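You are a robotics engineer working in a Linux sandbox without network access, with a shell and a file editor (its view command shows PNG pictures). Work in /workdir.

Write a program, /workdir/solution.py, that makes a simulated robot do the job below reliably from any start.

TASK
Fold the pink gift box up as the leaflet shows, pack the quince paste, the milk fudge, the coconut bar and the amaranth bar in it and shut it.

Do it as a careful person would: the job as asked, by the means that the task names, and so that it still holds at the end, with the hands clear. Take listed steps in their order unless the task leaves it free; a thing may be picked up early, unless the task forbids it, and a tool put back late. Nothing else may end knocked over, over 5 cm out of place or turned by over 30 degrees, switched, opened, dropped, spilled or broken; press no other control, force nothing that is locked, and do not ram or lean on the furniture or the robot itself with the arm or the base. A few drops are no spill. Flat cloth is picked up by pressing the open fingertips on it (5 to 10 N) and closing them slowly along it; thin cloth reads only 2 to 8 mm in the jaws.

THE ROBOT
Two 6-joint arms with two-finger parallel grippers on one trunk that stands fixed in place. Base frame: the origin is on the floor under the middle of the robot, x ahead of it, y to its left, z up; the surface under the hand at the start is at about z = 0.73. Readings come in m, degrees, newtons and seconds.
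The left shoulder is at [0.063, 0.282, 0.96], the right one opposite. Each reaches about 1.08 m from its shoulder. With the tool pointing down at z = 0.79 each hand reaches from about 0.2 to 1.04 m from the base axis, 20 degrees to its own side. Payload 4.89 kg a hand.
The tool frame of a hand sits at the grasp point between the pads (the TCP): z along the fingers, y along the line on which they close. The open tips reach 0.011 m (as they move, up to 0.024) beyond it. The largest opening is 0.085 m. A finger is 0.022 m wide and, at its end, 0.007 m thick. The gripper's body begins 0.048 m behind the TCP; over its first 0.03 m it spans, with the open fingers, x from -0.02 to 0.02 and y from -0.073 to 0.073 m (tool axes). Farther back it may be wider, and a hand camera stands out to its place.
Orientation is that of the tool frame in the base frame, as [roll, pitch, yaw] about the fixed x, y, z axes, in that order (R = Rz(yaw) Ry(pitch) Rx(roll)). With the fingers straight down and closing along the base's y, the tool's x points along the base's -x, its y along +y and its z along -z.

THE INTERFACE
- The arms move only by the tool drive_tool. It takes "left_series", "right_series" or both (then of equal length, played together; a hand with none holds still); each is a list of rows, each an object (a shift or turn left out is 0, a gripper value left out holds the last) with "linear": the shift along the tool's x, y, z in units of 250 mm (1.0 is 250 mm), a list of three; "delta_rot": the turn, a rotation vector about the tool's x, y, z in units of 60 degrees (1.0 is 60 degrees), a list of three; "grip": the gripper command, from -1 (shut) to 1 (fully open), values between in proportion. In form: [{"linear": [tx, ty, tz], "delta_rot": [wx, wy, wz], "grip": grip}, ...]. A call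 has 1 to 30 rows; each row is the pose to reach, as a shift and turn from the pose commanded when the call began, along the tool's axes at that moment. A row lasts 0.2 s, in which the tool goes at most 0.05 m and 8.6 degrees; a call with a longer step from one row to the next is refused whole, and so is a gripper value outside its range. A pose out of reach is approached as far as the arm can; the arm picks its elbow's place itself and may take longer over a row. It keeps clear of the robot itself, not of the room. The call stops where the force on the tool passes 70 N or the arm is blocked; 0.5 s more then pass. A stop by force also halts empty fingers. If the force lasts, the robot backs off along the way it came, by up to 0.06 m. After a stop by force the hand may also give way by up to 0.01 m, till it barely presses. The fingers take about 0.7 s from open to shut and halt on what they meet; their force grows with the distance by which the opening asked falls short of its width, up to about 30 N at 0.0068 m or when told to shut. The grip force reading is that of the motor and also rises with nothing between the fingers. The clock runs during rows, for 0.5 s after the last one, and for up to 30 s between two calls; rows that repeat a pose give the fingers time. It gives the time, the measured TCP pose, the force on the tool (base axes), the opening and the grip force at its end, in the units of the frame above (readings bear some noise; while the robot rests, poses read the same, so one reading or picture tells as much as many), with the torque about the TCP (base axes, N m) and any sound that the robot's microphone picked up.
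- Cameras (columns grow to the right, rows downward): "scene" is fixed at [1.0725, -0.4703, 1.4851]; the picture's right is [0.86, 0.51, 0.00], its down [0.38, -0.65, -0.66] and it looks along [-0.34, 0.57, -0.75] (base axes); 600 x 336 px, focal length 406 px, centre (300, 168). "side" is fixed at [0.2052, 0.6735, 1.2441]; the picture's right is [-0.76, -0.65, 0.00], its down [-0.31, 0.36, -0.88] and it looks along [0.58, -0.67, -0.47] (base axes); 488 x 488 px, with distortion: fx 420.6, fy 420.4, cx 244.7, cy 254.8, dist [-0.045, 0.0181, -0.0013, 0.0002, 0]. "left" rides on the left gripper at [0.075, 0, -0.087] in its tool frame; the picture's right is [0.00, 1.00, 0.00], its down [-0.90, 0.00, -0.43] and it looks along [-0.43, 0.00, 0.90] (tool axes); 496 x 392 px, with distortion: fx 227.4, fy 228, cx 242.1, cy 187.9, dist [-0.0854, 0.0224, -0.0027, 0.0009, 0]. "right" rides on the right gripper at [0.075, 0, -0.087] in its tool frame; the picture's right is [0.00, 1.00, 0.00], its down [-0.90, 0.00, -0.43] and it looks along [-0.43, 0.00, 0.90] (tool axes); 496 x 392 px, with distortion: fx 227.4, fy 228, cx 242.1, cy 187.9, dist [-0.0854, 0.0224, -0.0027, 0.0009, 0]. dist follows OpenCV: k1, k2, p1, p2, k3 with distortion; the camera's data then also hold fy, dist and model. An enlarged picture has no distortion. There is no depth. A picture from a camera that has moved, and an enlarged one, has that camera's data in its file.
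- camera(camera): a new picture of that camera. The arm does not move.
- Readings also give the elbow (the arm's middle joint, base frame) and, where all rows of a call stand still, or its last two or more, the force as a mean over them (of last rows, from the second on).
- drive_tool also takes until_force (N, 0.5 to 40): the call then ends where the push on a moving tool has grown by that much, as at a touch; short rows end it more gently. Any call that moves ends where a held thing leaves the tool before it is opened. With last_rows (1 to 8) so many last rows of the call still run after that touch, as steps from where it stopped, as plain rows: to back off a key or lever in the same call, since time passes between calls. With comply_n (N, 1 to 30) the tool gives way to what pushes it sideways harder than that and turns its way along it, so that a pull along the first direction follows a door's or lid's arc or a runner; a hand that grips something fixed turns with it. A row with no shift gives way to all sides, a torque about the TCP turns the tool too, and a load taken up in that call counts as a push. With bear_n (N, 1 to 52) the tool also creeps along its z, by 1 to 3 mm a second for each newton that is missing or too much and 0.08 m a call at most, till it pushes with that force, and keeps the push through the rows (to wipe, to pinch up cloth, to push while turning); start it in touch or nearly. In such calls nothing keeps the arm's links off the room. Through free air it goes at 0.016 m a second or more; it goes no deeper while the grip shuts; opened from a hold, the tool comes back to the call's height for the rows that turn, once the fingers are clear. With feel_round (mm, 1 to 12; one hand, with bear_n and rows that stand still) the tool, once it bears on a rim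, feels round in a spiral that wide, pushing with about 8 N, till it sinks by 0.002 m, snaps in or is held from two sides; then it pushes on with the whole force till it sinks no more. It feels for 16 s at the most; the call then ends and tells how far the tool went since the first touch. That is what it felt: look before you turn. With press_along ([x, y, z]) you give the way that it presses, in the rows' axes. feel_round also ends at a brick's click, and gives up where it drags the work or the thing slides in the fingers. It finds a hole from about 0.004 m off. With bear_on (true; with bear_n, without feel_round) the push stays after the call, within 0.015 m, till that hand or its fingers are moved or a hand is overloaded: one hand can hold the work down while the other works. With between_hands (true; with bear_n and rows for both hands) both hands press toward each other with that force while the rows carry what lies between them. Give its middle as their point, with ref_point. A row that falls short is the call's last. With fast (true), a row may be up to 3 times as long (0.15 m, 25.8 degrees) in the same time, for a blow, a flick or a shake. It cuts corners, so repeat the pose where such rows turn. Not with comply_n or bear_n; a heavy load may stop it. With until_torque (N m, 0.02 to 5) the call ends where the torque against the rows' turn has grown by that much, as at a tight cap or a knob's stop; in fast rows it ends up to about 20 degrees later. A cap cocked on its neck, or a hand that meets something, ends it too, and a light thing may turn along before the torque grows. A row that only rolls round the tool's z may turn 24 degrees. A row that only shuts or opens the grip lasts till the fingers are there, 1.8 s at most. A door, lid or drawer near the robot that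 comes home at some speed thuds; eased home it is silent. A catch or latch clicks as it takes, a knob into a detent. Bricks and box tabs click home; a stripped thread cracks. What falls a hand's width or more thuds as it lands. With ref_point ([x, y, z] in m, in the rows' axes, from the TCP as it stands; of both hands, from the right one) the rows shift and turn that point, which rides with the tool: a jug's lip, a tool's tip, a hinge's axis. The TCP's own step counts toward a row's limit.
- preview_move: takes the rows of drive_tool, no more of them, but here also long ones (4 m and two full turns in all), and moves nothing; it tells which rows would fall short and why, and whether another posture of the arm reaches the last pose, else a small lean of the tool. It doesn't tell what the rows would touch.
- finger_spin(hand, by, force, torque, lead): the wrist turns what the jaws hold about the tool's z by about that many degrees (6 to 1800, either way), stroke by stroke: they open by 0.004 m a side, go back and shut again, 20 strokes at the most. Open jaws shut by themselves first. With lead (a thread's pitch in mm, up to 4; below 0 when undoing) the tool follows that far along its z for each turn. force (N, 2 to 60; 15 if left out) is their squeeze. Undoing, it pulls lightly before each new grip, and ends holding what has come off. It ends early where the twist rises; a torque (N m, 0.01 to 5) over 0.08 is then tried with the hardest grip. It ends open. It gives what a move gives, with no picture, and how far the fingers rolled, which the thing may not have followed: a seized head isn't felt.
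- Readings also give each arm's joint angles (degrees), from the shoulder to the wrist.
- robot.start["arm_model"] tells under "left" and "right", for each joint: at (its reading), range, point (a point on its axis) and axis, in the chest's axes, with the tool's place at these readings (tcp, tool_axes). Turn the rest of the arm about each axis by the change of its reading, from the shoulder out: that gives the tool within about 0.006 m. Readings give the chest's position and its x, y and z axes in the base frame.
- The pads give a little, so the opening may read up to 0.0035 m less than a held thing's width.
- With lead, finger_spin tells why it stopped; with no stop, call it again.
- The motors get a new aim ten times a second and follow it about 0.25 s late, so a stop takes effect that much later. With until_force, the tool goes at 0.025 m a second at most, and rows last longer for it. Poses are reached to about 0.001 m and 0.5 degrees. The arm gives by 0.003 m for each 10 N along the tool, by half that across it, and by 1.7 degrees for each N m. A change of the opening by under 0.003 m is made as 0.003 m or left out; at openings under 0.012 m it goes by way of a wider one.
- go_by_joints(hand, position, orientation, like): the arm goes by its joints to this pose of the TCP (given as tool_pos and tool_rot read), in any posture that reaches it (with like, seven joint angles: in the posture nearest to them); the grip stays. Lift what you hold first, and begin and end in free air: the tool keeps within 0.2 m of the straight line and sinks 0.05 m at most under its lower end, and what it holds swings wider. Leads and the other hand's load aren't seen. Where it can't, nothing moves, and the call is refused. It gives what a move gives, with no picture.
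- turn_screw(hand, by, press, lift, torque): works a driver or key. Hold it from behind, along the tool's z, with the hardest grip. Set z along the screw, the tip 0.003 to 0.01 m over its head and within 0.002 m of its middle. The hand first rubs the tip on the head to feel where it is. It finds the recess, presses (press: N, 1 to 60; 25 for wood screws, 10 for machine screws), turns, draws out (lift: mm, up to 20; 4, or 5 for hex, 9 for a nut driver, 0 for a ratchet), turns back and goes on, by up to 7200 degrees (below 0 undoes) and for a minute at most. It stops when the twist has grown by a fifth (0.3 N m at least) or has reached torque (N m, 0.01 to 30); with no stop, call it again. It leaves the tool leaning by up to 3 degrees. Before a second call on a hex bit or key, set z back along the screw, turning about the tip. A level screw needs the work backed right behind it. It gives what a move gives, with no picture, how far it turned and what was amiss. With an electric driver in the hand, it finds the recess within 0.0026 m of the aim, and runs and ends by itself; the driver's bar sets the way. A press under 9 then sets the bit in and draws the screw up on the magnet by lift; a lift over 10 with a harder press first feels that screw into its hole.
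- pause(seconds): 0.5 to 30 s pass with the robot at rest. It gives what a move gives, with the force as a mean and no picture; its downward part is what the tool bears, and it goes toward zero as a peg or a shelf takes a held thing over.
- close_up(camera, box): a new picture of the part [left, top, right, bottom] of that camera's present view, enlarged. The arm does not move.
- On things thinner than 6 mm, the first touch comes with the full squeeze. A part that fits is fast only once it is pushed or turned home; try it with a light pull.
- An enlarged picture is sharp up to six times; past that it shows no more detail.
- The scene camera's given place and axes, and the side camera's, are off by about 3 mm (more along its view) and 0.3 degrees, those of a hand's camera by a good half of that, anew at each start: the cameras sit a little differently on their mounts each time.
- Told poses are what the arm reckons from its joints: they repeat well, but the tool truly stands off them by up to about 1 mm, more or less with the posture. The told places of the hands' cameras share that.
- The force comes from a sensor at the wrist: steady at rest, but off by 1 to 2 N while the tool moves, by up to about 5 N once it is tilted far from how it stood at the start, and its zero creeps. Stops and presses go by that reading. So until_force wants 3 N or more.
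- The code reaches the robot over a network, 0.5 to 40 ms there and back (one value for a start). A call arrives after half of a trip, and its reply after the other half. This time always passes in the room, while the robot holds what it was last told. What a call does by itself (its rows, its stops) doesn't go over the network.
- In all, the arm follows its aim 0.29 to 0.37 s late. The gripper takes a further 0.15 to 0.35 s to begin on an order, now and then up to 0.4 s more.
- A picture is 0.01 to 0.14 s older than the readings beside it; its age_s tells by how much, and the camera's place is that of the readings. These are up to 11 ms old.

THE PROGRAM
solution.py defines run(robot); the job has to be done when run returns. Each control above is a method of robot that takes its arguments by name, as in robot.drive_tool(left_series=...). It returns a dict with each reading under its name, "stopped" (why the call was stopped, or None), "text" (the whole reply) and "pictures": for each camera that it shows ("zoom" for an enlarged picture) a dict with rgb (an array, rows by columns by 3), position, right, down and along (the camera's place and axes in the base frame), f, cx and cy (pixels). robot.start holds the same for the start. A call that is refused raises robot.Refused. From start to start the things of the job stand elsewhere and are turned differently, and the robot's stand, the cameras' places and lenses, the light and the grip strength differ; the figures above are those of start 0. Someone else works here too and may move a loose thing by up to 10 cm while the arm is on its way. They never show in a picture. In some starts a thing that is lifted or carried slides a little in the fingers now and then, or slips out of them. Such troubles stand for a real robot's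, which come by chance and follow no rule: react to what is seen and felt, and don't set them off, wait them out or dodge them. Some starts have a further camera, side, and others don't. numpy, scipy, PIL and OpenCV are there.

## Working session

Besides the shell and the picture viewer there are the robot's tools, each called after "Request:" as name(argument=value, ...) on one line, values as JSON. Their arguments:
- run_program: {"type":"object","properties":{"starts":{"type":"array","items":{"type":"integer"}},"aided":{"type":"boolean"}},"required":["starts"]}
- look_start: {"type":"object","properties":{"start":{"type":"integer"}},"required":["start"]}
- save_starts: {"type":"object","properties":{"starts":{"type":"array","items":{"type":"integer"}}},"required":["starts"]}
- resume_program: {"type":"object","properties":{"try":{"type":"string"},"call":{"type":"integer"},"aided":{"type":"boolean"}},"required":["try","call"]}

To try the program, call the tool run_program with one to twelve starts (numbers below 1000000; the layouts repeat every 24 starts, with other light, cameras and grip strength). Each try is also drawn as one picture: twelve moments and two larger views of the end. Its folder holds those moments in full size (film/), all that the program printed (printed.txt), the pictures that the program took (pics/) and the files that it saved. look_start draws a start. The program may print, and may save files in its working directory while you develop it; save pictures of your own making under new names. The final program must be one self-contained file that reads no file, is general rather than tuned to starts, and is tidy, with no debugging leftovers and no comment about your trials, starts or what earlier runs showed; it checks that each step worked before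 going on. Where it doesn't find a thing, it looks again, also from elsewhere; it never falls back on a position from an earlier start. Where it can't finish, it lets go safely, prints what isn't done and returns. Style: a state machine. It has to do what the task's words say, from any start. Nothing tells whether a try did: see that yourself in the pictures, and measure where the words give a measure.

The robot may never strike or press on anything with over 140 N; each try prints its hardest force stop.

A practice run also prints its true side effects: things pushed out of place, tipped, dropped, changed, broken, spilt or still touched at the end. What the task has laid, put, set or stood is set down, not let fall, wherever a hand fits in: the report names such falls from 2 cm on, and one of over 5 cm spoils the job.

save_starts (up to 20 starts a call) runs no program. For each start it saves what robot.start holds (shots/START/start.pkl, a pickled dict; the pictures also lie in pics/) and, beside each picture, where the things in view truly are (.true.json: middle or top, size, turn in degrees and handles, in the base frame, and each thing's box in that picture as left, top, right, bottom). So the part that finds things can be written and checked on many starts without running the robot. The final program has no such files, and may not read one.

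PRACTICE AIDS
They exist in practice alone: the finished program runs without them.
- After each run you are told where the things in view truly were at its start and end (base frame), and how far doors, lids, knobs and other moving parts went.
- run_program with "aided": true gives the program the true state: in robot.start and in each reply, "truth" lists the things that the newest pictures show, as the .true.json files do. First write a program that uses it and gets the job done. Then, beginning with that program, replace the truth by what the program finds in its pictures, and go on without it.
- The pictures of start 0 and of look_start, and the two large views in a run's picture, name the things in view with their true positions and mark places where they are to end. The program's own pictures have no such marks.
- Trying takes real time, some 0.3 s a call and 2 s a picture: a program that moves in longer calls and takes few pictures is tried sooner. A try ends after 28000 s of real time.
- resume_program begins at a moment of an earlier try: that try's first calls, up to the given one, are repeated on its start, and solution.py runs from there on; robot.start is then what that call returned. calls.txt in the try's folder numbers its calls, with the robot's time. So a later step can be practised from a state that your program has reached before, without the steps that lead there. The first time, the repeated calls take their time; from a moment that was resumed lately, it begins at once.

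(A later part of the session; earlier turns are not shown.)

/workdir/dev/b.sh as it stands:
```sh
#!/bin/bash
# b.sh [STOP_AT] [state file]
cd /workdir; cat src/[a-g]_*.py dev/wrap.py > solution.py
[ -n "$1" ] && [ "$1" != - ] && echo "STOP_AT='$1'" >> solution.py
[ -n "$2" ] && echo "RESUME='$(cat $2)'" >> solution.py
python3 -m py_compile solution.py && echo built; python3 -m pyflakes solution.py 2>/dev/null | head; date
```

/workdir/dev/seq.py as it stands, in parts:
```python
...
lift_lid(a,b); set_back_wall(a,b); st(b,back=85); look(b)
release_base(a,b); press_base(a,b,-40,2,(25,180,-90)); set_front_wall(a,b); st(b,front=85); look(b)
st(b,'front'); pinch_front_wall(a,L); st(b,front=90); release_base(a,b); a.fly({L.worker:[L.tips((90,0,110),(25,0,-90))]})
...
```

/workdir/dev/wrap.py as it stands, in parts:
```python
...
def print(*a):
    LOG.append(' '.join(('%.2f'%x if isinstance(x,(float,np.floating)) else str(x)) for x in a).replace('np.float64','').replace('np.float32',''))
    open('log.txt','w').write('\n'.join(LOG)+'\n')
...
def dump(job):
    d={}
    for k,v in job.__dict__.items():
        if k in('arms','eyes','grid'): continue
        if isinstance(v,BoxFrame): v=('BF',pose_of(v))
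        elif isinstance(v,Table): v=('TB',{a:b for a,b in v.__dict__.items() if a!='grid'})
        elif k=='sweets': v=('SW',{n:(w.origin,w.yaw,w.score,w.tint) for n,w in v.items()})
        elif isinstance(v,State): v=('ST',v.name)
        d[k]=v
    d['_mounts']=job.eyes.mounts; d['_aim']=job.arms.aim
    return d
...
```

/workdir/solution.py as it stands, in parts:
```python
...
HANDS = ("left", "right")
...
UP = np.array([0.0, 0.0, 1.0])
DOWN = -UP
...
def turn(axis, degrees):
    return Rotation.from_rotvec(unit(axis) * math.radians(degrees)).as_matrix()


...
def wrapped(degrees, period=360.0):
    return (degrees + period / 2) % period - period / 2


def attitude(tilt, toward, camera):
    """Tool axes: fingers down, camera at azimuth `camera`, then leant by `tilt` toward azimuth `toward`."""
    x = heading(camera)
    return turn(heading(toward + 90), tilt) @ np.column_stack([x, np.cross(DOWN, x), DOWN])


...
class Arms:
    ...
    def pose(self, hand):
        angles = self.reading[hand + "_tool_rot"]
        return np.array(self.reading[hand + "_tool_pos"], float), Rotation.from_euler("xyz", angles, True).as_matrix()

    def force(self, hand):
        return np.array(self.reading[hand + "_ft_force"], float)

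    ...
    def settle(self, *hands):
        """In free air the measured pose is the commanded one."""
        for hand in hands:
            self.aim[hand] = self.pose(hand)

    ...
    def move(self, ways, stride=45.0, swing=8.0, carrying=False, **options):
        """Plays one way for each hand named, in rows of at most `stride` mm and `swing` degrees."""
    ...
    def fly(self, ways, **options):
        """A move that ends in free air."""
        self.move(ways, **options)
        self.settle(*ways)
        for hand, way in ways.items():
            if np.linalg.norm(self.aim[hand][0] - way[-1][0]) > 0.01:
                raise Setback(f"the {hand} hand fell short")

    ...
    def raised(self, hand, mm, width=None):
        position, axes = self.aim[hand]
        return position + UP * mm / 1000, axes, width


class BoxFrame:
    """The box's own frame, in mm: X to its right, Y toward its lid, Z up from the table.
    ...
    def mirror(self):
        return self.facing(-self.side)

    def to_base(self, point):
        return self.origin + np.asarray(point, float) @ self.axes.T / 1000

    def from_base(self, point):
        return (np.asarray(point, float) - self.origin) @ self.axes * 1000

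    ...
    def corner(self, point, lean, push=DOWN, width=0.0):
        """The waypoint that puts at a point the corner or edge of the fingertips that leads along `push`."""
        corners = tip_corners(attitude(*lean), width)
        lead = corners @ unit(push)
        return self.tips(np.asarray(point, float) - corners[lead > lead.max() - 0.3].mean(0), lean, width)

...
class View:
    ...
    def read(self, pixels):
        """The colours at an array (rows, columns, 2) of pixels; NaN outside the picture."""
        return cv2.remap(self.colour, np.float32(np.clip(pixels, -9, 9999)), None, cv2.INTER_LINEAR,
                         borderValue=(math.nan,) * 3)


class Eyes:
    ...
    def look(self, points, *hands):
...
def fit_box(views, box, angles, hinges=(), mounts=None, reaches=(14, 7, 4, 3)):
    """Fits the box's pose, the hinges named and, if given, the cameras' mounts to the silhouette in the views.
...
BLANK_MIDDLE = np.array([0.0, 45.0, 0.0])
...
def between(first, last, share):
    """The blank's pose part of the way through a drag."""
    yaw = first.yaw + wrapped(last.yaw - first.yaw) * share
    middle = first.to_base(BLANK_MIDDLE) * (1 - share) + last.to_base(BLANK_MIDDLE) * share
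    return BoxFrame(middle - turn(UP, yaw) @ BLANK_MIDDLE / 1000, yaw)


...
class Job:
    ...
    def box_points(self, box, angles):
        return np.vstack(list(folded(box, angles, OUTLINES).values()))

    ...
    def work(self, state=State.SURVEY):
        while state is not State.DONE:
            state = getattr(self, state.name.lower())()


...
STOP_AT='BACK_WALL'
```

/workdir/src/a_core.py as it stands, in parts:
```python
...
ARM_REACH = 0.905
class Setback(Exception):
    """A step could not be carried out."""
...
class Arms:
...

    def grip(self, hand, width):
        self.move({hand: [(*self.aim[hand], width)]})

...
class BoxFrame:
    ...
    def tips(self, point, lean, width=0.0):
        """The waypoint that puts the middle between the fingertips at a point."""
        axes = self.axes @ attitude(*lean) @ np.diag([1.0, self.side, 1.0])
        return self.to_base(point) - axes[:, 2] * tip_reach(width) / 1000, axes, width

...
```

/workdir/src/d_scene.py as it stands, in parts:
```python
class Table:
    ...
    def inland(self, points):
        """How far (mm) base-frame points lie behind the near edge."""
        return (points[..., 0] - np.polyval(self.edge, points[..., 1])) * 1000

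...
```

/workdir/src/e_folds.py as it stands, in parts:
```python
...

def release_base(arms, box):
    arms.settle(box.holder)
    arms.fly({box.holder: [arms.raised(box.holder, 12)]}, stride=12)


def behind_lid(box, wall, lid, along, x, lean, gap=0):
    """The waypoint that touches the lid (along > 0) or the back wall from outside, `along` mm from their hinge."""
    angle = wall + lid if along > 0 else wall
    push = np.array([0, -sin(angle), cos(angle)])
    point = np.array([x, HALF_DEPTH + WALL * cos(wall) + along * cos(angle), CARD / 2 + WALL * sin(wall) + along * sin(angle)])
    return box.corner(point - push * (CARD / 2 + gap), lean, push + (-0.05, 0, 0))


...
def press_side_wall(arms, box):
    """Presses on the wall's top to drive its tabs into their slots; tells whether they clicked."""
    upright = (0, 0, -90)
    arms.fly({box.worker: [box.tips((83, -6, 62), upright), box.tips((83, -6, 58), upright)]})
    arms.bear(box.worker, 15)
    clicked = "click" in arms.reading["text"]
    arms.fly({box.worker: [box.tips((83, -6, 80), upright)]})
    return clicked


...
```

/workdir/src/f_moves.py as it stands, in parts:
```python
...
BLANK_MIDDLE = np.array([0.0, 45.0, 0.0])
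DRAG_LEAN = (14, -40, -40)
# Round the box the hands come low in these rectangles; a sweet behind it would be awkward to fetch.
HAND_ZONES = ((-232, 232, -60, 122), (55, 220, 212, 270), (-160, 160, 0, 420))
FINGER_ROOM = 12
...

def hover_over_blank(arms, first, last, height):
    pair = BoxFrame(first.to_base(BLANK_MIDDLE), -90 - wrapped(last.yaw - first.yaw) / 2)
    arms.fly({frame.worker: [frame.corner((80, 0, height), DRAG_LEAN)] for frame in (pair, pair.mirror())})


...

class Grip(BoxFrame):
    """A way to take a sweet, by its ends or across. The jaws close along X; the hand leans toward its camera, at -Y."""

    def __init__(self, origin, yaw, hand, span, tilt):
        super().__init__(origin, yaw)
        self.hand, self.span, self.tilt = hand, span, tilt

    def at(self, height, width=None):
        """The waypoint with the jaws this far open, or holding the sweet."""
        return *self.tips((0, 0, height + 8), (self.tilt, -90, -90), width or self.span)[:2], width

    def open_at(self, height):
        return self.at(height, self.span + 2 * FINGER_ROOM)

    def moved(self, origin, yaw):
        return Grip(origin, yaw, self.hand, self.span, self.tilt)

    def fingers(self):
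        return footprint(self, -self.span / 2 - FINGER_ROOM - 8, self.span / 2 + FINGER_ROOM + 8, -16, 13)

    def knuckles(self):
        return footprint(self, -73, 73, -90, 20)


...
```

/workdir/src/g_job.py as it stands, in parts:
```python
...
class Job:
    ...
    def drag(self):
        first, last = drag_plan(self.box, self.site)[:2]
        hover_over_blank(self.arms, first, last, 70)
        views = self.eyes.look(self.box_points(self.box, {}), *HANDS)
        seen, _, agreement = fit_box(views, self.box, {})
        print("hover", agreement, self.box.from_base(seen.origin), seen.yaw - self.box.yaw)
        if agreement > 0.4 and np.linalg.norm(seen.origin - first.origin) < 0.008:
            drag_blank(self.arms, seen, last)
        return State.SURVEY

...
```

Request:
run_program(starts=[9,17], aided=true)

```text
start 9: the program ran to its end; ended at 0 s after 2 calls; force stops 0; side effects: none; picture: runs/040_start9/film.png
truly, at the start (base frame, m): pink gift box middle [0.826, -0.011, 0.731], turned 96.0 degrees; quince paste middle [0.624, 0.314, 0.739], turned 10.0 degrees; pink gift box inside top [0.822, -0.012, 0.732], turned 96.0 degrees; milk fudge middle [0.802, -0.267, 0.739], turned 130.0 degrees; coconut bar middle [0.626, -0.275, 0.739], turned -68.0 degrees; amaranth bar middle [0.679, 0.181, 0.739], turned -30.0 degrees; brass wing nut middle [0.74, 0.397, 0.83], turned -90.0 degrees; pink gift box left lid wing middle [0.678, -0.125, 0.731], turned to 0.0 degrees (shut 90.0, open 0.0); pink gift box tuck flap middle [0.595, -0.037, 0.731], turned to -0.0 degrees (shut 90.0, open 0.0); mill bridge middle [0.74, 0.461, 0.819], turned -90.0 degrees; pink gift box lid middle [0.669, -0.029, 0.731], turned to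 -0.0 degrees (shut 90.0, open 0.0); brass wing nut middle [0.74, 0.525, 0.83], turned -90.0 degrees; pink gift box left back ear middle [0.76, -0.126, 0.731], turned to 0.0 degrees (shut 90.0, open 0.0); new grinding disc middle [0.82, 0.321, 0.742], turned -90.0 degrees; pink gift box back wall middle [0.747, -0.02, 0.731], turned to -0.0 degrees (shut 90.0, open 0.0); pink gift box right lid wing middle [0.657, 0.067, 0.731], turned to 0.0 degrees (shut 90.0, open 0.0)
truly, at the end (base frame, m): pink gift box middle [0.826, -0.011, 0.731], turned 96.0 degrees; quince paste middle [0.624, 0.314, 0.739], turned 10.0 degrees; pink gift box inside top [0.822, -0.012, 0.732], turned 96.0 degrees; milk fudge middle [0.802, -0.267, 0.739], turned 130.0 degrees; coconut bar middle [0.626, -0.275, 0.739], turned -68.0 degrees; amaranth bar middle [0.679, 0.181, 0.739], turned -30.0 degrees; brass wing nut middle [0.74, 0.397, 0.83], turned -90.0 degrees; pink gift box left lid wing middle [0.678, -0.125, 0.731], turned to 0.0 degrees (shut 90.0, open 0.0); pink gift box tuck flap middle [0.595, -0.037, 0.731], turned to -0.0 degrees (shut 90.0, open 0.0); mill bridge middle [0.74, 0.461, 0.819], turned -90.0 degrees; pink gift box lid middle [0.669, -0.029, 0.731], turned to -0.0 degrees (shut 90.0, open 0.0); brass wing nut middle [0.74, 0.525, 0.83], turned -90.0 degrees; pink gift box left back ear middle [0.76, -0.126, 0.731], turned to 0.0 degrees (shut 90.0, open 0.0); new grinding disc middle [0.82, 0.321, 0.742], turned -90.0 degrees; pink gift box back wall middle [0.747, -0.02, 0.731], turned to -0.0 degrees (shut 90.0, open 0.0); pink gift box right lid wing middle [0.657, 0.067, 0.731], turned to 0.0 degrees (shut 90.0, open 0.0)
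truly, parts that move: pink gift box left lid wing turns from 90 (shut) to 0 (open) degrees: 0 at the start, 0 to 0 on the way, 0 at the end; pink gift box tuck flap turns from 90 (shut) to 0 (open) degrees: -0 at the start, -0 to -0 on the way, -0 at the end; pink gift box lid turns from 90 (shut) to 0 (open) degrees: -0 at the start, -0 to -0 on the way, -0 at the end; pink gift box left back ear turns from 90 (shut) to 0 (open) degrees: 0 at the start, 0 to 0 on the way, 0 at the end; pink gift box back wall turns from 90 (shut) to 0 (open) degrees: -0 at the start, -0 to -0 on the way, -0 at the end; pink gift box right lid wing turns from 90 (shut) to 0 (open) degrees: 0 at the start, 0 to 0 on the way, 0 at the end

start 17: the program ran to its end; ended at 0 s after 2 calls; force stops 0; side effects: none; picture: runs/040_start17/film.png
truly, at the start (base frame, m): pink gift box middle [0.683, 0.07, 0.731], turned -73.0 degrees; quince paste middle [0.619, 0.22, 0.741], turned 143.0 degrees; pink gift box inside top [0.687, 0.071, 0.732], turned -73.0 degrees; milk fudge middle [0.68, -0.213, 0.739], turned 40.0 degrees; coconut bar middle [0.88, -0.169, 0.739], turned 116.0 degrees; amaranth bar middle [0.762, 0.316, 0.739], turned -148.0 degrees; pink gift box left inner wall middle [0.634, 0.231, 0.731], turned to 0.0 degrees (shut 90.0, open 0.0); brass wing nut middle [0.79, 0.447, 0.83], turned -90.0 degrees; pink gift box left wall top middle [0.642, 0.205, 0.731], turned to 0.0 degrees (shut 90.0, open 0.0); pink gift box left outer wall middle [0.65, 0.177, 0.731], turned to -0.0 degrees (shut 90.0, open 0.0); pink gift box left back ear middle [0.727, 0.195, 0.731], turned to 0.0 degrees (shut 90.0, open 0.0); pink gift box left front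 ear middle [0.577, 0.15, 0.731], turned to -0.0 degrees (shut 90.0, open 0.0); mill bridge middle [0.79, 0.511, 0.819], turned -90.0 degrees; pink gift box left lid wing middle [0.808, 0.209, 0.731], turned to 0.0 degrees (shut 90.0, open 0.0); pink gift box back wall middle [0.759, 0.093, 0.731], turned to -0.0 degrees (shut 90.0, open 0.0); new grinding disc middle [0.87, 0.371, 0.742], turned -90.0 degrees
truly, at the end (base frame, m): pink gift box middle [0.683, 0.07, 0.731], turned -73.0 degrees; quince paste middle [0.619, 0.22, 0.741], turned 143.0 degrees; pink gift box inside top [0.687, 0.071, 0.732], turned -73.0 degrees; milk fudge middle [0.68, -0.213, 0.739], turned 40.0 degrees; coconut bar middle [0.88, -0.169, 0.739], turned 116.0 degrees; amaranth bar middle [0.762, 0.316, 0.739], turned -148.0 degrees; pink gift box left inner wall middle [0.634, 0.231, 0.731], turned to 0.0 degrees (shut 90.0, open 0.0); brass wing nut middle [0.79, 0.447, 0.83], turned -90.0 degrees; pink gift box left wall top middle [0.642, 0.205, 0.731], turned to 0.0 degrees (shut 90.0, open 0.0); pink gift box left outer wall middle [0.65, 0.177, 0.731], turned to -0.0 degrees (shut 90.0, open 0.0); pink gift box left back ear middle [0.727, 0.195, 0.731], turned to 0.0 degrees (shut 90.0, open 0.0); pink gift box left front ear middle [0.577, 0.15, 0.731], turned to -0.0 degrees (shut 90.0, open 0.0); mill bridge middle [0.79, 0.511, 0.819], turned -90.0 degrees; pink gift box left lid wing middle [0.808, 0.209, 0.731], turned to 0.0 degrees (shut 90.0, open 0.0); pink gift box back wall middle [0.759, 0.093, 0.731], turned to -0.0 degrees (shut 90.0, open 0.0); new grinding disc middle [0.87, 0.371, 0.742], turned -90.0 degrees
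truly, parts that move: pink gift box left inner wall turns from 90 (shut) to 0 (open) degrees: 0 at the start, 0 to 0 on the way, 0 at the end; pink gift box left wall top turns from 90 (shut) to 0 (open) degrees: 0 at the start, 0 to 0 on the way, 0 at the end; pink gift box left outer wall turns from 90 (shut) to 0 (open) degrees: -0 at the start, -0 to -0 on the way, -0 at the end; pink gift box left back ear turns from 90 (shut) to 0 (open) degrees: 0 at the start, 0 to 0 on the way, 0 at the end; pink gift box left front ear turns from 90 (shut) to 0 (open) degrees: -0 at the start, -0 to -0 on the way, -0 at the end; pink gift box left lid wing turns from 90 (shut) to 0 (open) degrees: 0 at the start, 0 to 0 on the way, 0 at the end; pink gift box back wall turns from 90 (shut) to 0 (open) degrees: -0 at the start, -0 to -0 on the way, -0 at the end
```

```bash
cd /workdir; cat runs/040_start9/log.txt; ls runs/040_start9
```

```text
Traceback (most recent call last):
  File "solution.py", line 1399, in run
    try: job.work(state)
         ~~~~~~~~^^^^^^^
  File "solution.py", line 1305, in work
    state = getattr(self, state.name.lower())()
  File "solution.py", line 1393, in wrapper
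    d=dump(job); d.update(_n=spy.n,_state=st.name,_model=start['arm_model']); open(f'state_{spy.n}.b64','wb').write(base64.b64encode(zlib.compress(pickle.dumps(d))))
                                                                                                                                                   ~~~~~~~~~~~~^^^
AttributeError: Can't get local object 'run.<locals>.logged_examine'

[0s #2] end
calls.txt
film
film.png
log.txt
pics
printed.txt
solution.py
state_2.b64
```

```bash
cd /workdir; sed -i "s/if k in('arms','eyes','grid'): continue/if k in('arms','eyes','grid') or callable(v): continue/" dev/wrap.py; dev/b.sh
```

```text
built
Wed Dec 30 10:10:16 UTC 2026
```

Request:
run_program(starts=[9], aided=true)

```text
start 9: the program ran to its end; ended at 354 s after 252 calls; force stops 0; side effects: none; picture: runs/041_start9/film.png
truly, at the start (base frame, m): pink gift box middle [0.826, -0.011, 0.731], turned 96.0 degrees; quince paste middle [0.624, 0.314, 0.739], turned 10.0 degrees; pink gift box inside top [0.822, -0.012, 0.732], turned 96.0 degrees; milk fudge middle [0.802, -0.267, 0.739], turned 130.0 degrees; coconut bar middle [0.626, -0.275, 0.739], turned -68.0 degrees; amaranth bar middle [0.679, 0.181, 0.739], turned -30.0 degrees; brass wing nut middle [0.74, 0.397, 0.83], turned -90.0 degrees; pink gift box left lid wing middle [0.678, -0.125, 0.731], turned to 0.0 degrees (shut 90.0, open 0.0); pink gift box tuck flap middle [0.595, -0.037, 0.731], turned to -0.0 degrees (shut 90.0, open 0.0); mill bridge middle [0.74, 0.461, 0.819], turned -90.0 degrees; pink gift box lid middle [0.669, -0.029, 0.731], turned to -0.0 degrees (shut 90.0, open 0.0); brass wing nut middle [0.74, 0.525, 0.83], turned -90.0 degrees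; pink gift box left back ear middle [0.76, -0.126, 0.731], turned to 0.0 degrees (shut 90.0, open 0.0); new grinding disc middle [0.82, 0.321, 0.742], turned -90.0 degrees; pink gift box back wall middle [0.747, -0.02, 0.731], turned to -0.0 degrees (shut 90.0, open 0.0); pink gift box right lid wing middle [0.657, 0.067, 0.731], turned to 0.0 degrees (shut 90.0, open 0.0)
truly, at the end (base frame, m): pink gift box middle [0.541, 0.001, 0.731], turned -91.0 degrees; quince paste middle [0.624, 0.314, 0.739], turned 10.0 degrees; pink gift box inside top [0.545, 0.001, 0.732], turned -91.0 degrees; milk fudge middle [0.802, -0.267, 0.739], turned 130.0 degrees; coconut bar middle [0.626, -0.275, 0.739], turned -68.0 degrees; amaranth bar middle [0.715, 0.264, 0.739], turned -90.0 degrees; pink gift box front wall middle [0.462, 0.003, 0.731], turned to 0.1 degrees (shut 90.0, open 0.0); pink gift box back wall middle [0.598, 0.0, 0.757], turned to 82.4 degrees (shut 90.0, open 0.0); pink gift box left outer wall middle [0.543, 0.113, 0.731], turned to 0.0 degrees (shut 90.0, open 0.0); pink gift box left front ear middle [0.465, 0.109, 0.731], turned to 0.1 degrees (shut 90.0, open 0.0); pink gift box left back ear middle [0.604, 0.106, 0.755], turned to -11.8 degrees (shut 90.0, open 0.0); pink gift box left wall top middle [0.543, 0.142, 0.731], turned to 0.0 degrees (shut 90.0, open 0.0); pink gift box lid middle [0.622, 0.0, 0.831], turned to -15.6 degrees (shut 90.0, open 0.0); pink gift box right outer wall middle [0.539, -0.111, 0.731], turned to 0.0 degrees (shut 90.0, open 0.0); pink gift box left lid wing middle [0.624, 0.097, 0.832], turned to 0.2 degrees (shut 90.0, open 0.0); pink gift box right front ear middle [0.461, -0.104, 0.731], turned to 0.0 degrees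 (shut 90.0, open 0.0)
truly, parts that move: pink gift box left lid wing turns from 90 (shut) to 0 (open) degrees: 0 at the start, 0 to 0.2 on the way, 0.2 at the end; pink gift box tuck flap turns from 90 (shut) to 0 (open) degrees: -0 at the start, -0 to 0.2 on the way, 0.2 at the end; pink gift box lid turns from 90 (shut) to 0 (open) degrees: -0 at the start, -35.3 to 5.6 on the way, -15.6 at the end; pink gift box left back ear turns from 90 (shut) to 0 (open) degrees: 0 at the start, -27.7 to 0.2 on the way, -11.8 at the end; pink gift box back wall turns from 90 (shut) to 0 (open) degrees: -0 at the start, -0.6 to 149.2 on the way, 82.4 at the end; pink gift box right lid wing turns from 90 (shut) to 0 (open) degrees: 0 at the start, 0 to 0.2 on the way, 0.2 at the end; pink gift box right back ear turns from 90 (shut) to 0 (open) degrees: 0 at the start, -27.7 to 0.4 on the way, -11.8 at the end; pink gift box right outer wall turns from 90 (shut) to 0 (open) degrees: -0 at the start, -0 to 0.2 on the way, 0 at the end
```

```bash
cd /workdir; cat $(ls -d runs/* | tail -1)/log.txt | cut -c1-260
```

```text
[0s #2] SURVEY  | T box 826,-11,96
agreement 0.45
inspect 0.88 {'left': array([-0.05,  0.26,  2.99,  0.05,  0.04, -0.03]), 'right': array([-0.69, -2.42,  0.64,  0.12,  0.06,  0.04])}
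   site [542.   0.] -90.00 1 qui[624. 314.]0.56e0 mil[ 806. -266.]0.55e4 coc[ 628. -274.]0.93e2 ama[680. 182.]0.48e1
[14s #17] PARK box 825.6,-10.7,96.4 | T box 826,-11,96
   pick 28 amaranth bar left 58.00 6 (array([680., 182.]), -30) w=56.4 F=4.3 | T ([0.679, 0.181, 0.739], -30.0) [-0.37 -1.37  9.  ]
[36s #32] SURVEY box 825.6,-10.7,96.4 | T box 826,-11,96
agreement 0.96
   site [542.   0.] -90.00 1 qui[624. 314.]0.57e0 mil[ 806. -266.]0.56e4 coc[ 628. -274.]0.94e2 ama[716. 264.]0.47e1
[41s #37] DRAG box 826.5,-10.7,96.4 | T box 826,-11,96
hover 0.73 [-0.1   0.47  0.  ] -0.01
[57s #47] SURVEY box 826.5,-10.7,96.4 | T box 826,-11,96
agreement 0.93
   site [542.   0.] -90.00 1 qui[624. 314.]0.57e0 mil[ 806. -266.]0.54e4 coc[ 628. -274.]0.94e2 ama[716. 264.]0.47e1
[62s #52] DRAG box 726.2,32.4,131.0 | T box 726,32,131
hover 0.69 [0.43 0.41 0.  ] -0.02
[79s #62] SURVEY box 726.2,32.4,131.0 | T box 726,32,131
agreement 0.97
   site [542.   0.] -90.00 1 qui[624. 314.]0.57e0 mil[ 806. -266.]0.54e4 coc[ 628. -274.]0.93e2 ama[716. 264.]0.47e1
[83s #67] DRAG box 705.2,44.8,157.6 | T box 705,45,157
hover 0.67 [0.62 0.21 0.  ] 0.03
[100s #77] SURVEY box 705.2,44.8,157.6 | T box 705,45,157
agreement 0.93
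   site [542.   0.] -90.00 1 qui[624. 314.]0.57e0 mil[ 806. -266.]0.54e4 coc[ 628. -274.]0.92e2 ama[716. 264.]0.47e1
[104s #82] DRAG box 697.1,47.3,169.2 | T box 696,47,169
hover 0.67 [0.69 0.11 0.  ] 0.02
[121s #92] SURVEY box 697.1,47.3,169.2 | T box 696,47,169
agreement 0.97
   site [542.   0.] -90.00 1 qui[624. 314.]0.56e0 mil[ 804. -266.]0.56e2 coc[ 628. -274.]0.94e2 ama[716. 264.]0.46e1
[125s #97] DRAG box 692.3,47.0,173.5 | T box 692,47,173
hover 0.72 [0.57 0.14 0.  ] 0.03
[142s #107] SURVEY box 692.3,47.0,173.5 | T box 692,47,173
agreement 0.97
   site [542.   0.] -90.00 1 qui[624. 314.]0.57e0 mil[ 806. -266.]0.55e4 coc[ 628. -274.]0.93e2 ama[716. 264.]0.46e1
[146s #112] DRAG box 686.9,48.0,-177.4 | T box 687,48,-178
hover 0.72 [ 0.5  -0.08  0.  ] -0.00
[163s #122] SURVEY box 686.9,48.0,-177.4 | T box 687,48,-178
agreement 0.95
   site [542.   0.] -90.00 1 qui[624. 314.]0.57e0 mil[ 804. -266.]0.55e2 coc[ 628. -274.]0.94e2 ama[716. 264.]0.47e1
[167s #127] DRAG box 679.8,46.3,-166.0 | T box 679,46,-166
hover 0.72 [ 0.49 -0.07  0.  ] 0.01
[185s #137] SURVEY box 679.8,46.3,-166.0 | T box 679,46,-166
agreement 0.95
   site [542.   0.] -90.00 1 qui[624. 314.]0.57e0 mil[ 806. -266.]0.55e4 coc[ 628. -274.]0.93e2 ama[716. 264.]0.46e1
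[190s #142] DRAG box 670.5,42.5,-152.0 | T box 670,42,-152
hover 0.71 [ 0.34 -0.26  0.  ] -0.05
[207s #152] SURVEY box 670.5,42.5,-152.0 | T box 670,42,-152
agreement 0.94
   site [542.   0.] -90.00 1 qui[624. 314.]0.56e0 mil[ 804. -266.]0.56e2 coc[ 628. -274.]0.93e2 ama[716. 264.]0.47e1
[212s #157] DRAG box 656.6,35.2,-136.3 | T box 656,35,-136
hover 0.68 [0.4  0.03 0.  ] -0.00
[228s #167] SURVEY box 656.6,35.2,-136.3 | T box 656,35,-136
agreement 0.91
   site [542.   0.] -90.00 1 qui[624. 314.]0.57e0 mil[ 806. -266.]0.55e4 coc[ 628. -274.]0.91e2 ama[716. 264.]0.46e1
[233s #172] DRAG box 560.8,15.2,-102.1 | T box 560,15,-102
hover 0.73 [-0.04 -0.53  0.  ] -0.04
[250s #182] SURVEY box 560.8,15.2,-102.1 | T box 560,15,-102
agreement 0.87
   site [542.   0.] -90.00 1 qui[624. 314.]0.58e0 mil[ 806. -266.]0.55e4 coc[ 628. -274.]0.93e2 ama[716. 264.]0.47e1
[255s #187] DRAG box 547.4,4.3,-93.5 | T box 546,4,-94
hover 0.73 [-0.27 -0.48  0.  ] 0.05
[272s #197] SURVEY box 547.4,4.3,-93.5 | T box 546,4,-94
agreement 0.89
inspect 0.88 {'left': array([-0.18,  0.3 ,  2.71,  0.11,  0.05,  0.04]), 'right': array([-0.35, -2.69,  0.46,  0.25,  0.  ,  0.11])}
   site [542.   0.] -90.00 1 qui[624. 314.]0.57e0 mil[ 802. -268.]0.55e1 coc[ 626. -274.]0.94e1 ama[716. 264.]0.46e1
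[288s #212] DRAG box 543.0,1.6,-91.6 | T box 543,1,-92
hover 0.74 [0.15 0.39 0.  ] 0.02
[304s #222] SURVEY box 543.0,1.6,-91.6 | T box 543,1,-92
agreement 0.91
inspect 0.88 {'left': array([-0.7 ,  0.6 ,  2.5 ,  0.15,  0.14,  0.03]), 'right': array([-0.23, -2.38,  0.69,  0.27, -0.01,  0.06])}
   site [542.   0.] -90.00 1 qui[624. 314.]0.57e0 mil[ 804. -266.]0.56e2 coc[ 626. -274.]0.94e1 ama[716. 264.]0.47e1
[320s #237] BACK_WALL box 542.4,1.1,-91.0 | T box 543,1,-91
   exam 251 541.5,2.4,-91.0 bw=81 l=-8 0.59 | T box 541,1,-91 bw=82 l=-16 lbe=-12
[353s #251] FRONT_WALL box 542.4,1.1,-91.0 | T box 541,1,-91 bw=82 
Traceback (most recent call last):
  File "solution.py", line 1399, in run
    try: job.work(state)
         ~~~~~~~~^^^^^^^
  File "solution.py", line 1305, in work
    state = getattr(self, state.name.lower())()
  File "solution.py", line 1395, in wrapper
    r=f()
  File "solution.py", line 1217, in front_wall
    release_base(self.arms, box)
    ~~~~~~~~~~~~^^^^^^^^^^^^^^^^
  File "solution.py", line 629, in release_base
    arms.fly({box.holder: [arms.raised(box.holder, 12)]}, stride=12)
    ~~~~~~~~^^^^^^^^^^^^^^^^^^^^^^^^^^^^^^^^^^^^^^^^^^^^^^^^^^^^^^^^
  File "solution.py", line 149, in fly
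    raise Setback(f"the {hand} hand fell short")
<run_path>.Setback: the left hand fell short

[354s #252] end
```

```bash
cd /workdir; cut -c1-260 dev/e5.py; for d in runs/*; do grep -l "dragged" $d/log.txt $d/printed.txt 2>/dev/null; done; grep -h -A3 "dragged" runs/00[5-9]*/{log,printed}.txt runs/01[0-9]*/{log,printed}.txt 2>/dev/null | cut -c1-260 | head -30; sed -n 95,108p runs/041_start9/calls.txt
```

```text
def run(robot):
    g=X(robot); g.frame_from_truth()
    RL=lean(8,180,-90); RR=lean(8,0,-90)
    a=(-112,15); b=(112,15)
    g.move(left=[g.P((*a,90),RL)+(-1,),g.P((*a,6),RL)],right=[g.P((*b,90),RR)+(-1,),g.P((*b,6),RR)])
    g.bear('left',12); g.show('l'); g.bear('right',12); g.show('r')
    c0,B0=g.c,g.B; c1=np.array([0.645,-0.07,0.73]); yaw0=math.degrees(math.atan2(B0[1,0],B0[0,0])); dy=-105-yaw0
    still=[{'linear':[0,0,0],'delta_rot':[0,0,0]}]
    way={}
    for h in HANDS:
        p,R=g.cmd[h]
        way[h]=[(c0+(c1-c0)*k+rot((0,0,1),dy*k)@(p-c0),rot((0,0,1),dy*k)@R) for k in np.linspace(0,1,16)[1:]]
    g.move(**way,bear_n=12); g.show('dragged'); print(g.r['text'][-600:])
    g.move(**{h:[(g.pose(h)[0]+[0,0,0.15],g.pose(h)[1])] for h in HANDS if g.sync(h) is None}); 
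    [g.sync(h) for h in HANDS]
    T=g.snap('left','right','side'); g.c,g.B=truth_box(T); print(g.c,math.degrees(math.atan2(g.B[1,0],g.B[0,0])))
    # back wall
    R=lean(0,0,-90); H=lean(35,-110,-110)
    g.go('right',[g.P((150,200,150),R)])
    g.hold('left',0,-15,H)
    L=203.3
    t,out,d=g.edge('right',R,(0,1),(30,0),53.4,L,4)
    def arc(a,r): return g.P(t-out*L+out*r*cosd(a)+(0,0,r*sind(a)),R,d)
    g.go('right',[arc(0,L-1.5)]); g.show('pre')
    for a,e in((3,1.6),(7,1.9),(12,2.4),(20,3.2),(30,4)):
        g.go('right',[arc(a,L-e)],step=0.006); g.show(f'a{a}')
    g.allangles()
    for a0,a1,e0,e1 in((30,60,4,12),(60,90,12,15)):
        g.go('right',[arc(a,L-e) for a,e in zip(np.linspace(a0,a1,8),np.linspace(e0,e1,8))]); g.show(f'a{a1}'); g.allangles()
runs/012_start7/log.txt
runs/013_start7/log.txt
runs/020_start7/log.txt
[11.1] dragged | l t=[-67.3 -95.9   1.9] e=[-0.9  3.3  0.1] F=[-3.3  3.  11.7] | r t=[ 142.7 -119.9    1.7] e=[-0.8  3.9  0.1] F=[-0.6  6.6 13.9] box [0.654, -0.069, 0.731] y-104.0 t0
130.8, 82.3, 3.7]
left_elbow: [0.3568, 0.3119, 1.2438]
right_tool_pos: [0.6346, -0.1789, 0.7555]
--
[11.1] dragged | l t=[-67.8 -96.8   1.8] e=[-2.   2.3  0. ] F=[-3.6  3.1  9.8] | r t=[ 142.6 -119.4    1.6] e=[-1.1  3.7  0.1] F=[-1.   6.  16.3] box [0.653, -0.068, 0.731] y-104.0 t0
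, 130.8, 82.2, 3.9]
left_elbow: [0.357, 0.3131, 1.2451]
right_tool_pos: [0.6351, -0.1789, 0.7554]
95 124.1 s close_up
96 125.1 s pause
97 125.2 s close_up
98 130.1 s drive_tool
99 131.1 s pause
100 131.1 s close_up
101 132.1 s pause
102 132.2 s close_up
103 133.4 s drive_tool
104 135.7 s drive_tool
105 139.5 s drive_tool
106 140.5 s drive_tool
107 141.5 s drive_tool
108 144.1 s drive_tool
```

View /workdir/runs/041_start9/film.png

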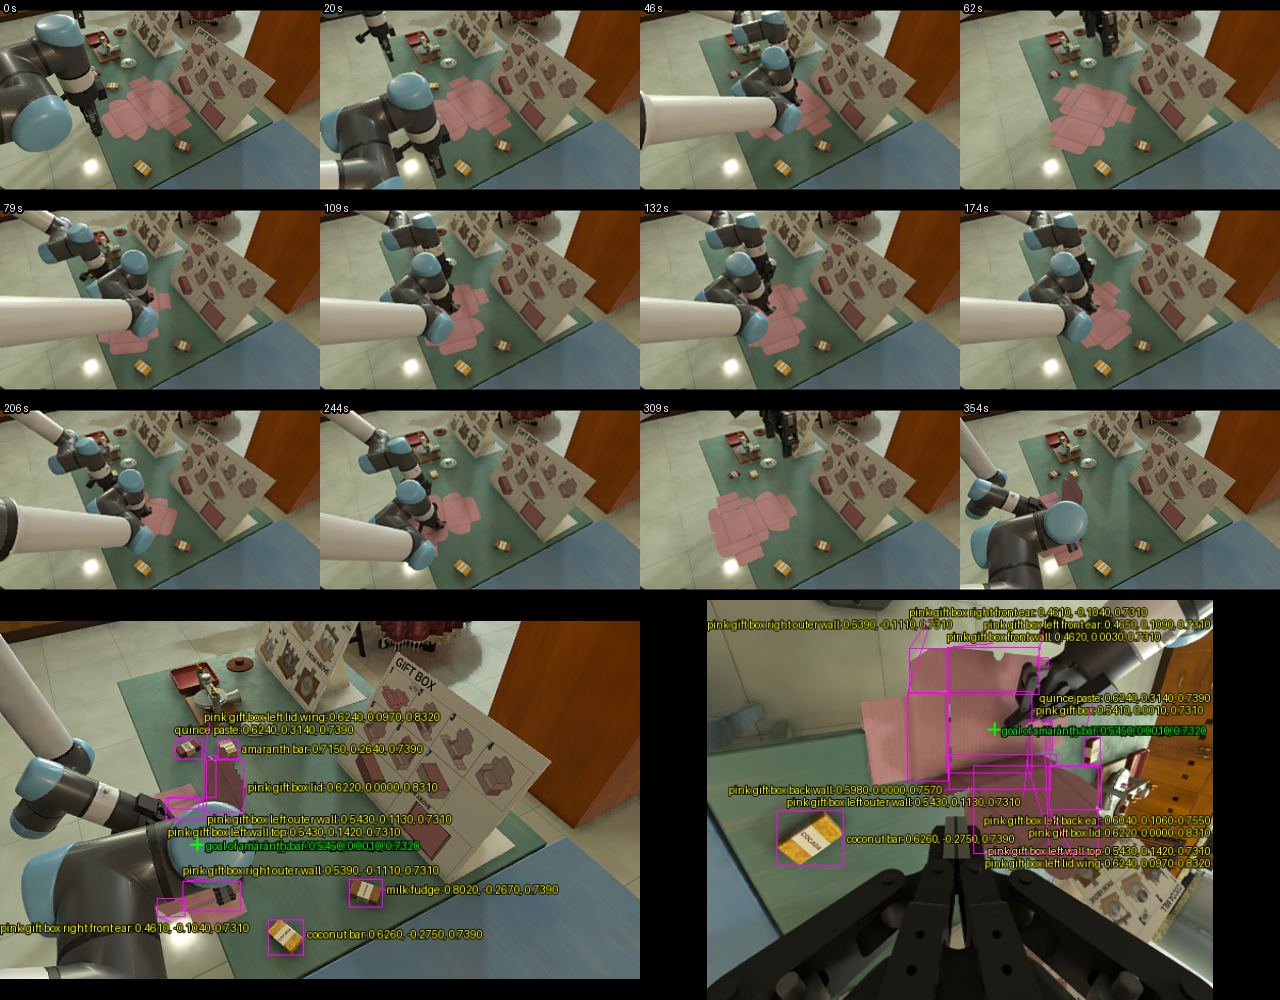

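```bash
cd /workdir; python3 - <<'E'
p='dev/wrap.py'; s=open(p).read()
s=s.replace("    try: job.work(state)\n","    try: experiment(job,spy) if 'experiment' in globals() else job.work(state)\n")
open(p,'w').write(s)
p='src/e_folds.py'; s=open(p).read()
s=s.replace("""    arms.fly({box.holder: [arms.raised(box.holder, 12)]}, stride=12)
""","""    arms.move({box.holder: [arms.raised(box.holder, 22)]}, stride=11)
    arms.settle(box.holder)
""")
open(p,'w').write(s)
E
cat > dev/b.sh <<'E'
#!/bin/bash
# b.sh [STOP_AT] [state file] [experiment]
cd /workdir; cat src/[a-g]_*.py dev/wrap.py $3 > solution.py
[ -n "$1" ] && [ "$1" != - ] && echo "STOP_AT='$1'" >> solution.py
[ -n "$2" ] && [ "$2" != - ] && echo "RESUME='$(cat $2)'" >> solution.py
python3 -m py_compile solution.py && echo built; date
E
cat > dev/x1.py <<'E'
def experiment(job,spy):
    arms=job.arms; box=job.box
    way=1
    for lean,F,n,along in (((14,-40,-40),12,16,1),((8,0,-90),12,16,0),((0,0,-90),12,16,0),((0,0,-90),5,16,0),((0,0,-90),25,16,0),((14,-40,-40),12,6,1),((3,0,0),12,16,0),((25,0,-90),12,16,1)):
        mid=box.to_base(BLANK_MIDDLE); yaw=box.yaw+30*way
        last=BoxFrame(mid-turn(UP,yaw)@BLANK_MIDDLE/1000,yaw); pair=BoxFrame(mid,-90-15*way)
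        arms.fly({f.worker:[f.corner((80,0,60),lean),f.corner((80,0,6),lean)] for f in (pair,pair.mirror())})
        opt=dict(bear_n=F)
        if along: opt['press_along']=(attitude(*lean).T@DOWN).tolist()
        arms.move({h:[(*arms.aim[h],None)]*8 for h in HANDS},**opt); arms.settle(*HANDS); f0=[arms.force(h) for h in HANDS]
        poses=[between(box,last,s) for s in np.linspace(0,1,n+1)[1:]]
        arms.move({h:[(p.to_base(box.from_base(pos)),p.axes@box.axes.T@ax,None) for p in poses] for h,(pos,ax) in arms.aim.items()},**opt)
        f1=[arms.force(h) for h in HANDS]; e=[(arms.pose(h)[0]-arms.aim[h][0])*1000 for h in HANDS]
        arms.settle(*HANDS); arms.move({h:[arms.raised(h,14)] for h in HANDS},stride=7); arms.fly({h:[arms.raised(h,110)] for h in HANDS})
        views=job.eyes.look(job.box_points(box,{}),*HANDS)
        new=max((fit_box(views,between(box,last,s),{}) for s in (.2,.55,.9)),key=lambda r:r[2])[0]
        print(lean,F,n,'turned',wrapped(new.yaw-box.yaw),'moved',(new.to_base(BLANK_MIDDLE)-mid)*1000,*f0,'|',*f1,'|',*e)
        box=new; way=-way
E
dev/b.sh - runs/041_start9/state_97.b64 dev/x1.py
```

```text
built
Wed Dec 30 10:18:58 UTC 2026
```

Request:
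resume_program(try="041_start9", call=97, aided=true)

```text
start 9: the program ran to its end; ended at 186 s after 43 calls; force stops 0; side effects: none; picture: runs/042_start9/film.png
truly, at the start (base frame, m): pink gift box middle [0.826, -0.011, 0.731], turned 96.0 degrees; quince paste middle [0.624, 0.314, 0.739], turned 10.0 degrees; pink gift box inside top [0.822, -0.012, 0.732], turned 96.0 degrees; milk fudge middle [0.802, -0.267, 0.739], turned 130.0 degrees; coconut bar middle [0.626, -0.275, 0.739], turned -68.0 degrees; amaranth bar middle [0.679, 0.181, 0.739], turned -30.0 degrees; brass wing nut middle [0.74, 0.397, 0.83], turned -90.0 degrees; pink gift box left lid wing middle [0.678, -0.125, 0.731], turned to 0.0 degrees (shut 90.0, open 0.0); pink gift box tuck flap middle [0.595, -0.037, 0.731], turned to -0.0 degrees (shut 90.0, open 0.0); mill bridge middle [0.74, 0.461, 0.819], turned -90.0 degrees; pink gift box lid middle [0.669, -0.029, 0.731], turned to -0.0 degrees (shut 90.0, open 0.0); brass wing nut middle [0.74, 0.525, 0.83], turned -90.0 degrees; pink gift box left back ear middle [0.76, -0.126, 0.731], turned to 0.0 degrees (shut 90.0, open 0.0); new grinding disc middle [0.82, 0.321, 0.742], turned -90.0 degrees; pink gift box back wall middle [0.747, -0.02, 0.731], turned to -0.0 degrees (shut 90.0, open 0.0); pink gift box right lid wing middle [0.657, 0.067, 0.731], turned to 0.0 degrees (shut 90.0, open 0.0)
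truly, at the end (base frame, m): pink gift box middle [0.679, 0.049, 0.731], turned -179.0 degrees; quince paste middle [0.624, 0.314, 0.739], turned 10.0 degrees; pink gift box inside top [0.679, 0.045, 0.732], turned -179.0 degrees; milk fudge middle [0.802, -0.267, 0.739], turned 130.0 degrees; coconut bar middle [0.626, -0.275, 0.739], turned -68.0 degrees; amaranth bar middle [0.715, 0.264, 0.739], turned -90.0 degrees; pink gift box front wall middle [0.677, 0.128, 0.731], turned to 0.1 degrees (shut 90.0, open 0.0); pink gift box lid middle [0.682, -0.109, 0.731], turned to 0.0 degrees (shut 90.0, open 0.0); pink gift box back wall middle [0.681, -0.031, 0.731], turned to -0.0 degrees (shut 90.0, open 0.0); pink gift box left lid wing middle [0.779, -0.109, 0.731], turned to 0.1 degrees (shut 90.0, open 0.0); pink gift box left back ear middle [0.787, -0.027, 0.731], turned to 0.2 degrees (shut 90.0, open 0.0); pink gift box right front ear middle [0.571, 0.125, 0.731], turned to 0.0 degrees (shut 90.0, open 0.0); pink gift box right outer wall middle [0.567, 0.047, 0.731], turned to 0.0 degrees (shut 90.0, open 0.0); pink gift box tuck flap middle [0.684, -0.184, 0.731], turned to 0.1 degrees (shut 90.0, open 0.0); pink gift box right lid wing middle [0.586, -0.113, 0.731], turned to 0.2 degrees (shut 90.0, open 0.0); pink gift box left front ear middle [0.784, 0.129, 0.731], turned to 0.1 degrees (shut 90.0, open 0.0)
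truly, parts that move: pink gift box left lid wing turns from 90 (shut) to 0 (open) degrees: 0 at the start, 0 to 0.1 on the way, 0.1 at the end; pink gift box tuck flap turns from 90 (shut) to 0 (open) degrees: -0 at the start, -0 to 0.1 on the way, 0.1 at the end; pink gift box lid turns from 90 (shut) to 0 (open) degrees: -0 at the start, -0 to -0 on the way, 0 at the end; pink gift box left back ear turns from 90 (shut) to 0 (open) degrees: 0 at the start, 0 to 0.2 on the way, 0.2 at the end; pink gift box back wall turns from 90 (shut) to 0 (open) degrees: -0 at the start, -0 to -0 on the way, -0 at the end; pink gift box right lid wing turns from 90 (shut) to 0 (open) degrees: 0 at the start, 0 to 0.2 on the way, 0.2 at the end; pink gift box right back ear turns from 90 (shut) to 0 (open) degrees: 0 at the start, 0 to 0.3 on the way, 0.3 at the end; pink gift box right outer wall turns from 90 (shut) to 0 (open) degrees: -0 at the start, -0 to 0.2 on the way, 0 at the end
```

```bash
cd /workdir; cat $(ls -d runs/* | tail -1)/log.txt | cut -c1-260
```

```text
(14, -40, -40) 12 16 turned 6.72 moved [2.41 0.99 0.  ] [-2.3  0.8 10.6] [-2.7 -0.2 11.8] | [ 6.   1.6 11.9] [-6.4 -1.9 10.7] | [3.08 1.06 0.4 ] [-1.89 -0.29  0.1 ]
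(8, 0, -90) 12 16 turned -0.23 moved [-1.22  0.01  0.  ] [-4.1  4.8 10. ] [-2.1 -4.9 11.2] | [-5.3  0.2 10.2] [ 6.8 -0.8 11.5] | [-1.44 -0.61 -0.1 ] [2.72 0.61 0.2 ]
(0, 0, -90) 12 16 turned 4.16 moved [1.1  0.49 0.  ] [-3.8  2.7 13.1] [-1.5 -0.7 11.2] | [5.  3.2 9.4] [-6.  -2.1 11.8] | [2.64 0.51 0.3 ] [-0.93 -0.13  0.1 ]
(0, 0, -90) 5 16 turned -5.37 moved [-7.03  0.88  0.  ] [-0.3  0.3  4.5] [ 0.4 -0.2  5.1] | [-3.1  1.   5.1] [ 3.4 -1.6  5.8] | [-0.38 -0.13 -0.1 ] [0.63 0.05 0.  ]
Traceback (most recent call last):
  File "solution.py", line 1400, in run
    try: experiment(job,spy) if 'experiment' in globals() else job.work(state)
         ~~~~~~~~~~^^^^^^^^^
  File "solution.py", line 1417, in experiment
    arms.settle(*HANDS); arms.move({h:[arms.raised(h,14)] for h in HANDS},stride=7); arms.fly({h:[arms.raised(h,110)] for h in HANDS})
                                                                                     ~~~~~~~~^^^^^^^^^^^^^^^^^^^^^^^^^^^^^^^^^^^^^^^^^
  File "solution.py", line 149, in fly
    raise Setback(f"the {hand} hand fell short")
<run_path>.Setback: the left hand fell short

[186s #140] end
```

```bash
cd /workdir; python3 - <<'E'
p='src/f_moves.py'; s=open(p).read()
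old=s[s.index('def hover_over_blank'):s.index('class Grip')]
new='''def drag_holds(arms, table, first, last):
    """Where each hand is to press for a drag: on small outer panels, as far apart as can be."""
    middle = BoxFrame(first.origin, -90 - wrapped(last.yaw - first.yaw) / 2)
    spots = np.array([(side * x, y, 0.0) for x, y in DRAG_SPOTS for side in (1, -1)])
    starts, ends = first.to_base(spots), last.to_base(spots)
    holds, faults = {}, {}
    for frame in (middle, middle.mirror()):
        holds[frame.worker] = [BoxFrame(start, frame.yaw, frame.side).corner((0, 0, 0), DRAG_LEAN) for start in starts]
        stretch = np.array([arms.stretch(frame.worker, hold) for hold in holds[frame.worker]])
        faults[frame.worker] = (stretch > ARM_REACH - 0.02) | (np.minimum(table.inland(starts), table.inland(ends)) < 25)
    crossed = np.minimum(starts[:, None, 1] - starts[:, 1], ends[:, None, 1] - ends[:, 1]) < 0.17
    span = np.linalg.norm(spots[:, None] - spots, axis=2) * ~(crossed | faults["left"][:, None] | faults["right"])
    if not span.any():
        raise Setback("the blank is out of reach")
    return {hand: holds[hand][index] for hand, index in zip(HANDS, np.unravel_index(span.argmax(), span.shape))}


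def hover(arms, holds, height):
    arms.fly({hand: [(position + UP * height / 1000, axes, 0)] for hand, (position, axes, _) in holds.items()})


def drag_blank(arms, holds, first, last):
    """Both hands press on the blank and slide it from one pose to the other."""
    hover(arms, holds, 6)
    pressing = {"bear_n": 10, "press_along": (attitude(*DRAG_LEAN).T @ DOWN).tolist()}
    arms.move({hand: [(*arms.aim[hand], None)] * 8 for hand in HANDS}, **pressing)
    arms.settle(*HANDS)
    poses = [between(first, last, share) for share in np.linspace(0, 1, 17)[1:]]
    arms.move({hand: [(pose.to_base(first.from_base(position)), pose.axes @ first.axes.T @ axes, None) for pose in poses]
               for hand, (position, axes) in arms.aim.items()}, **pressing)
    print("   drag", *[np.hypot(*arms.force(hand)[:2]) / arms.force(hand)[2] for hand in HANDS], "to", last.origin * 1000, last.yaw)
    arms.lift_off(*HANDS)
    arms.fly({hand: [arms.raised(hand, 50)] for hand in HANDS})


'''
s=s.replace(old,new).replace("DRAG_LEAN = (14, -40, -40)\n","DRAG_LEAN = (14, -40, -40)\nDRAG_SPOTS = ((172, 28), (172, -28), (112, 25), (108, -76), (108, 76), (100, 172), (42, 230), (42, -80))\n")
open(p,'w').write(s)
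p='src/a_core.py'; s=open(p).read()
s=s.replace('''    def grip(self, hand, width):''','''    def lift_off(self, *hands):
        """Takes the hands off what they press on."""
        self.settle(*hands)
        self.move({hand: [self.raised(hand, 22)] for hand in hands}, stride=8)
        self.settle(*hands)

    def grip(self, hand, width):''')
open(p,'w').write(s)
p='src/e_folds.py'; s=open(p).read()
old=s[s.index('def release_base'):s.index('def behind_lid')]
s=s.replace(old,'').replace('''    arms.fly({box.worker: [box.tips((83, -6, 80), upright)]})
''','''    arms.lift_off(box.worker)
''')
open(p,'w').write(s)
p='src/g_job.py'; s=open(p).read()
s=s.replace("release_base(self.arms, box)","self.arms.lift_off(box.holder)")
s=s.replace("        hover_over_blank(self.arms, first, last, 70)\n","        holds = drag_holds(self.arms, self.table, first, last)\n        hover(self.arms, holds, 70)\n").replace("drag_blank(self.arms, seen, last)","drag_blank(self.arms, holds, first, last)")
open(p,'w').write(s)
E
sed -i 's/release_base(a,b)/a.lift_off(b.holder)/g' dev/seq.py
dev/b.sh - runs/041_start9/state_97.b64
```

```text
built
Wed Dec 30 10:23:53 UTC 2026
```

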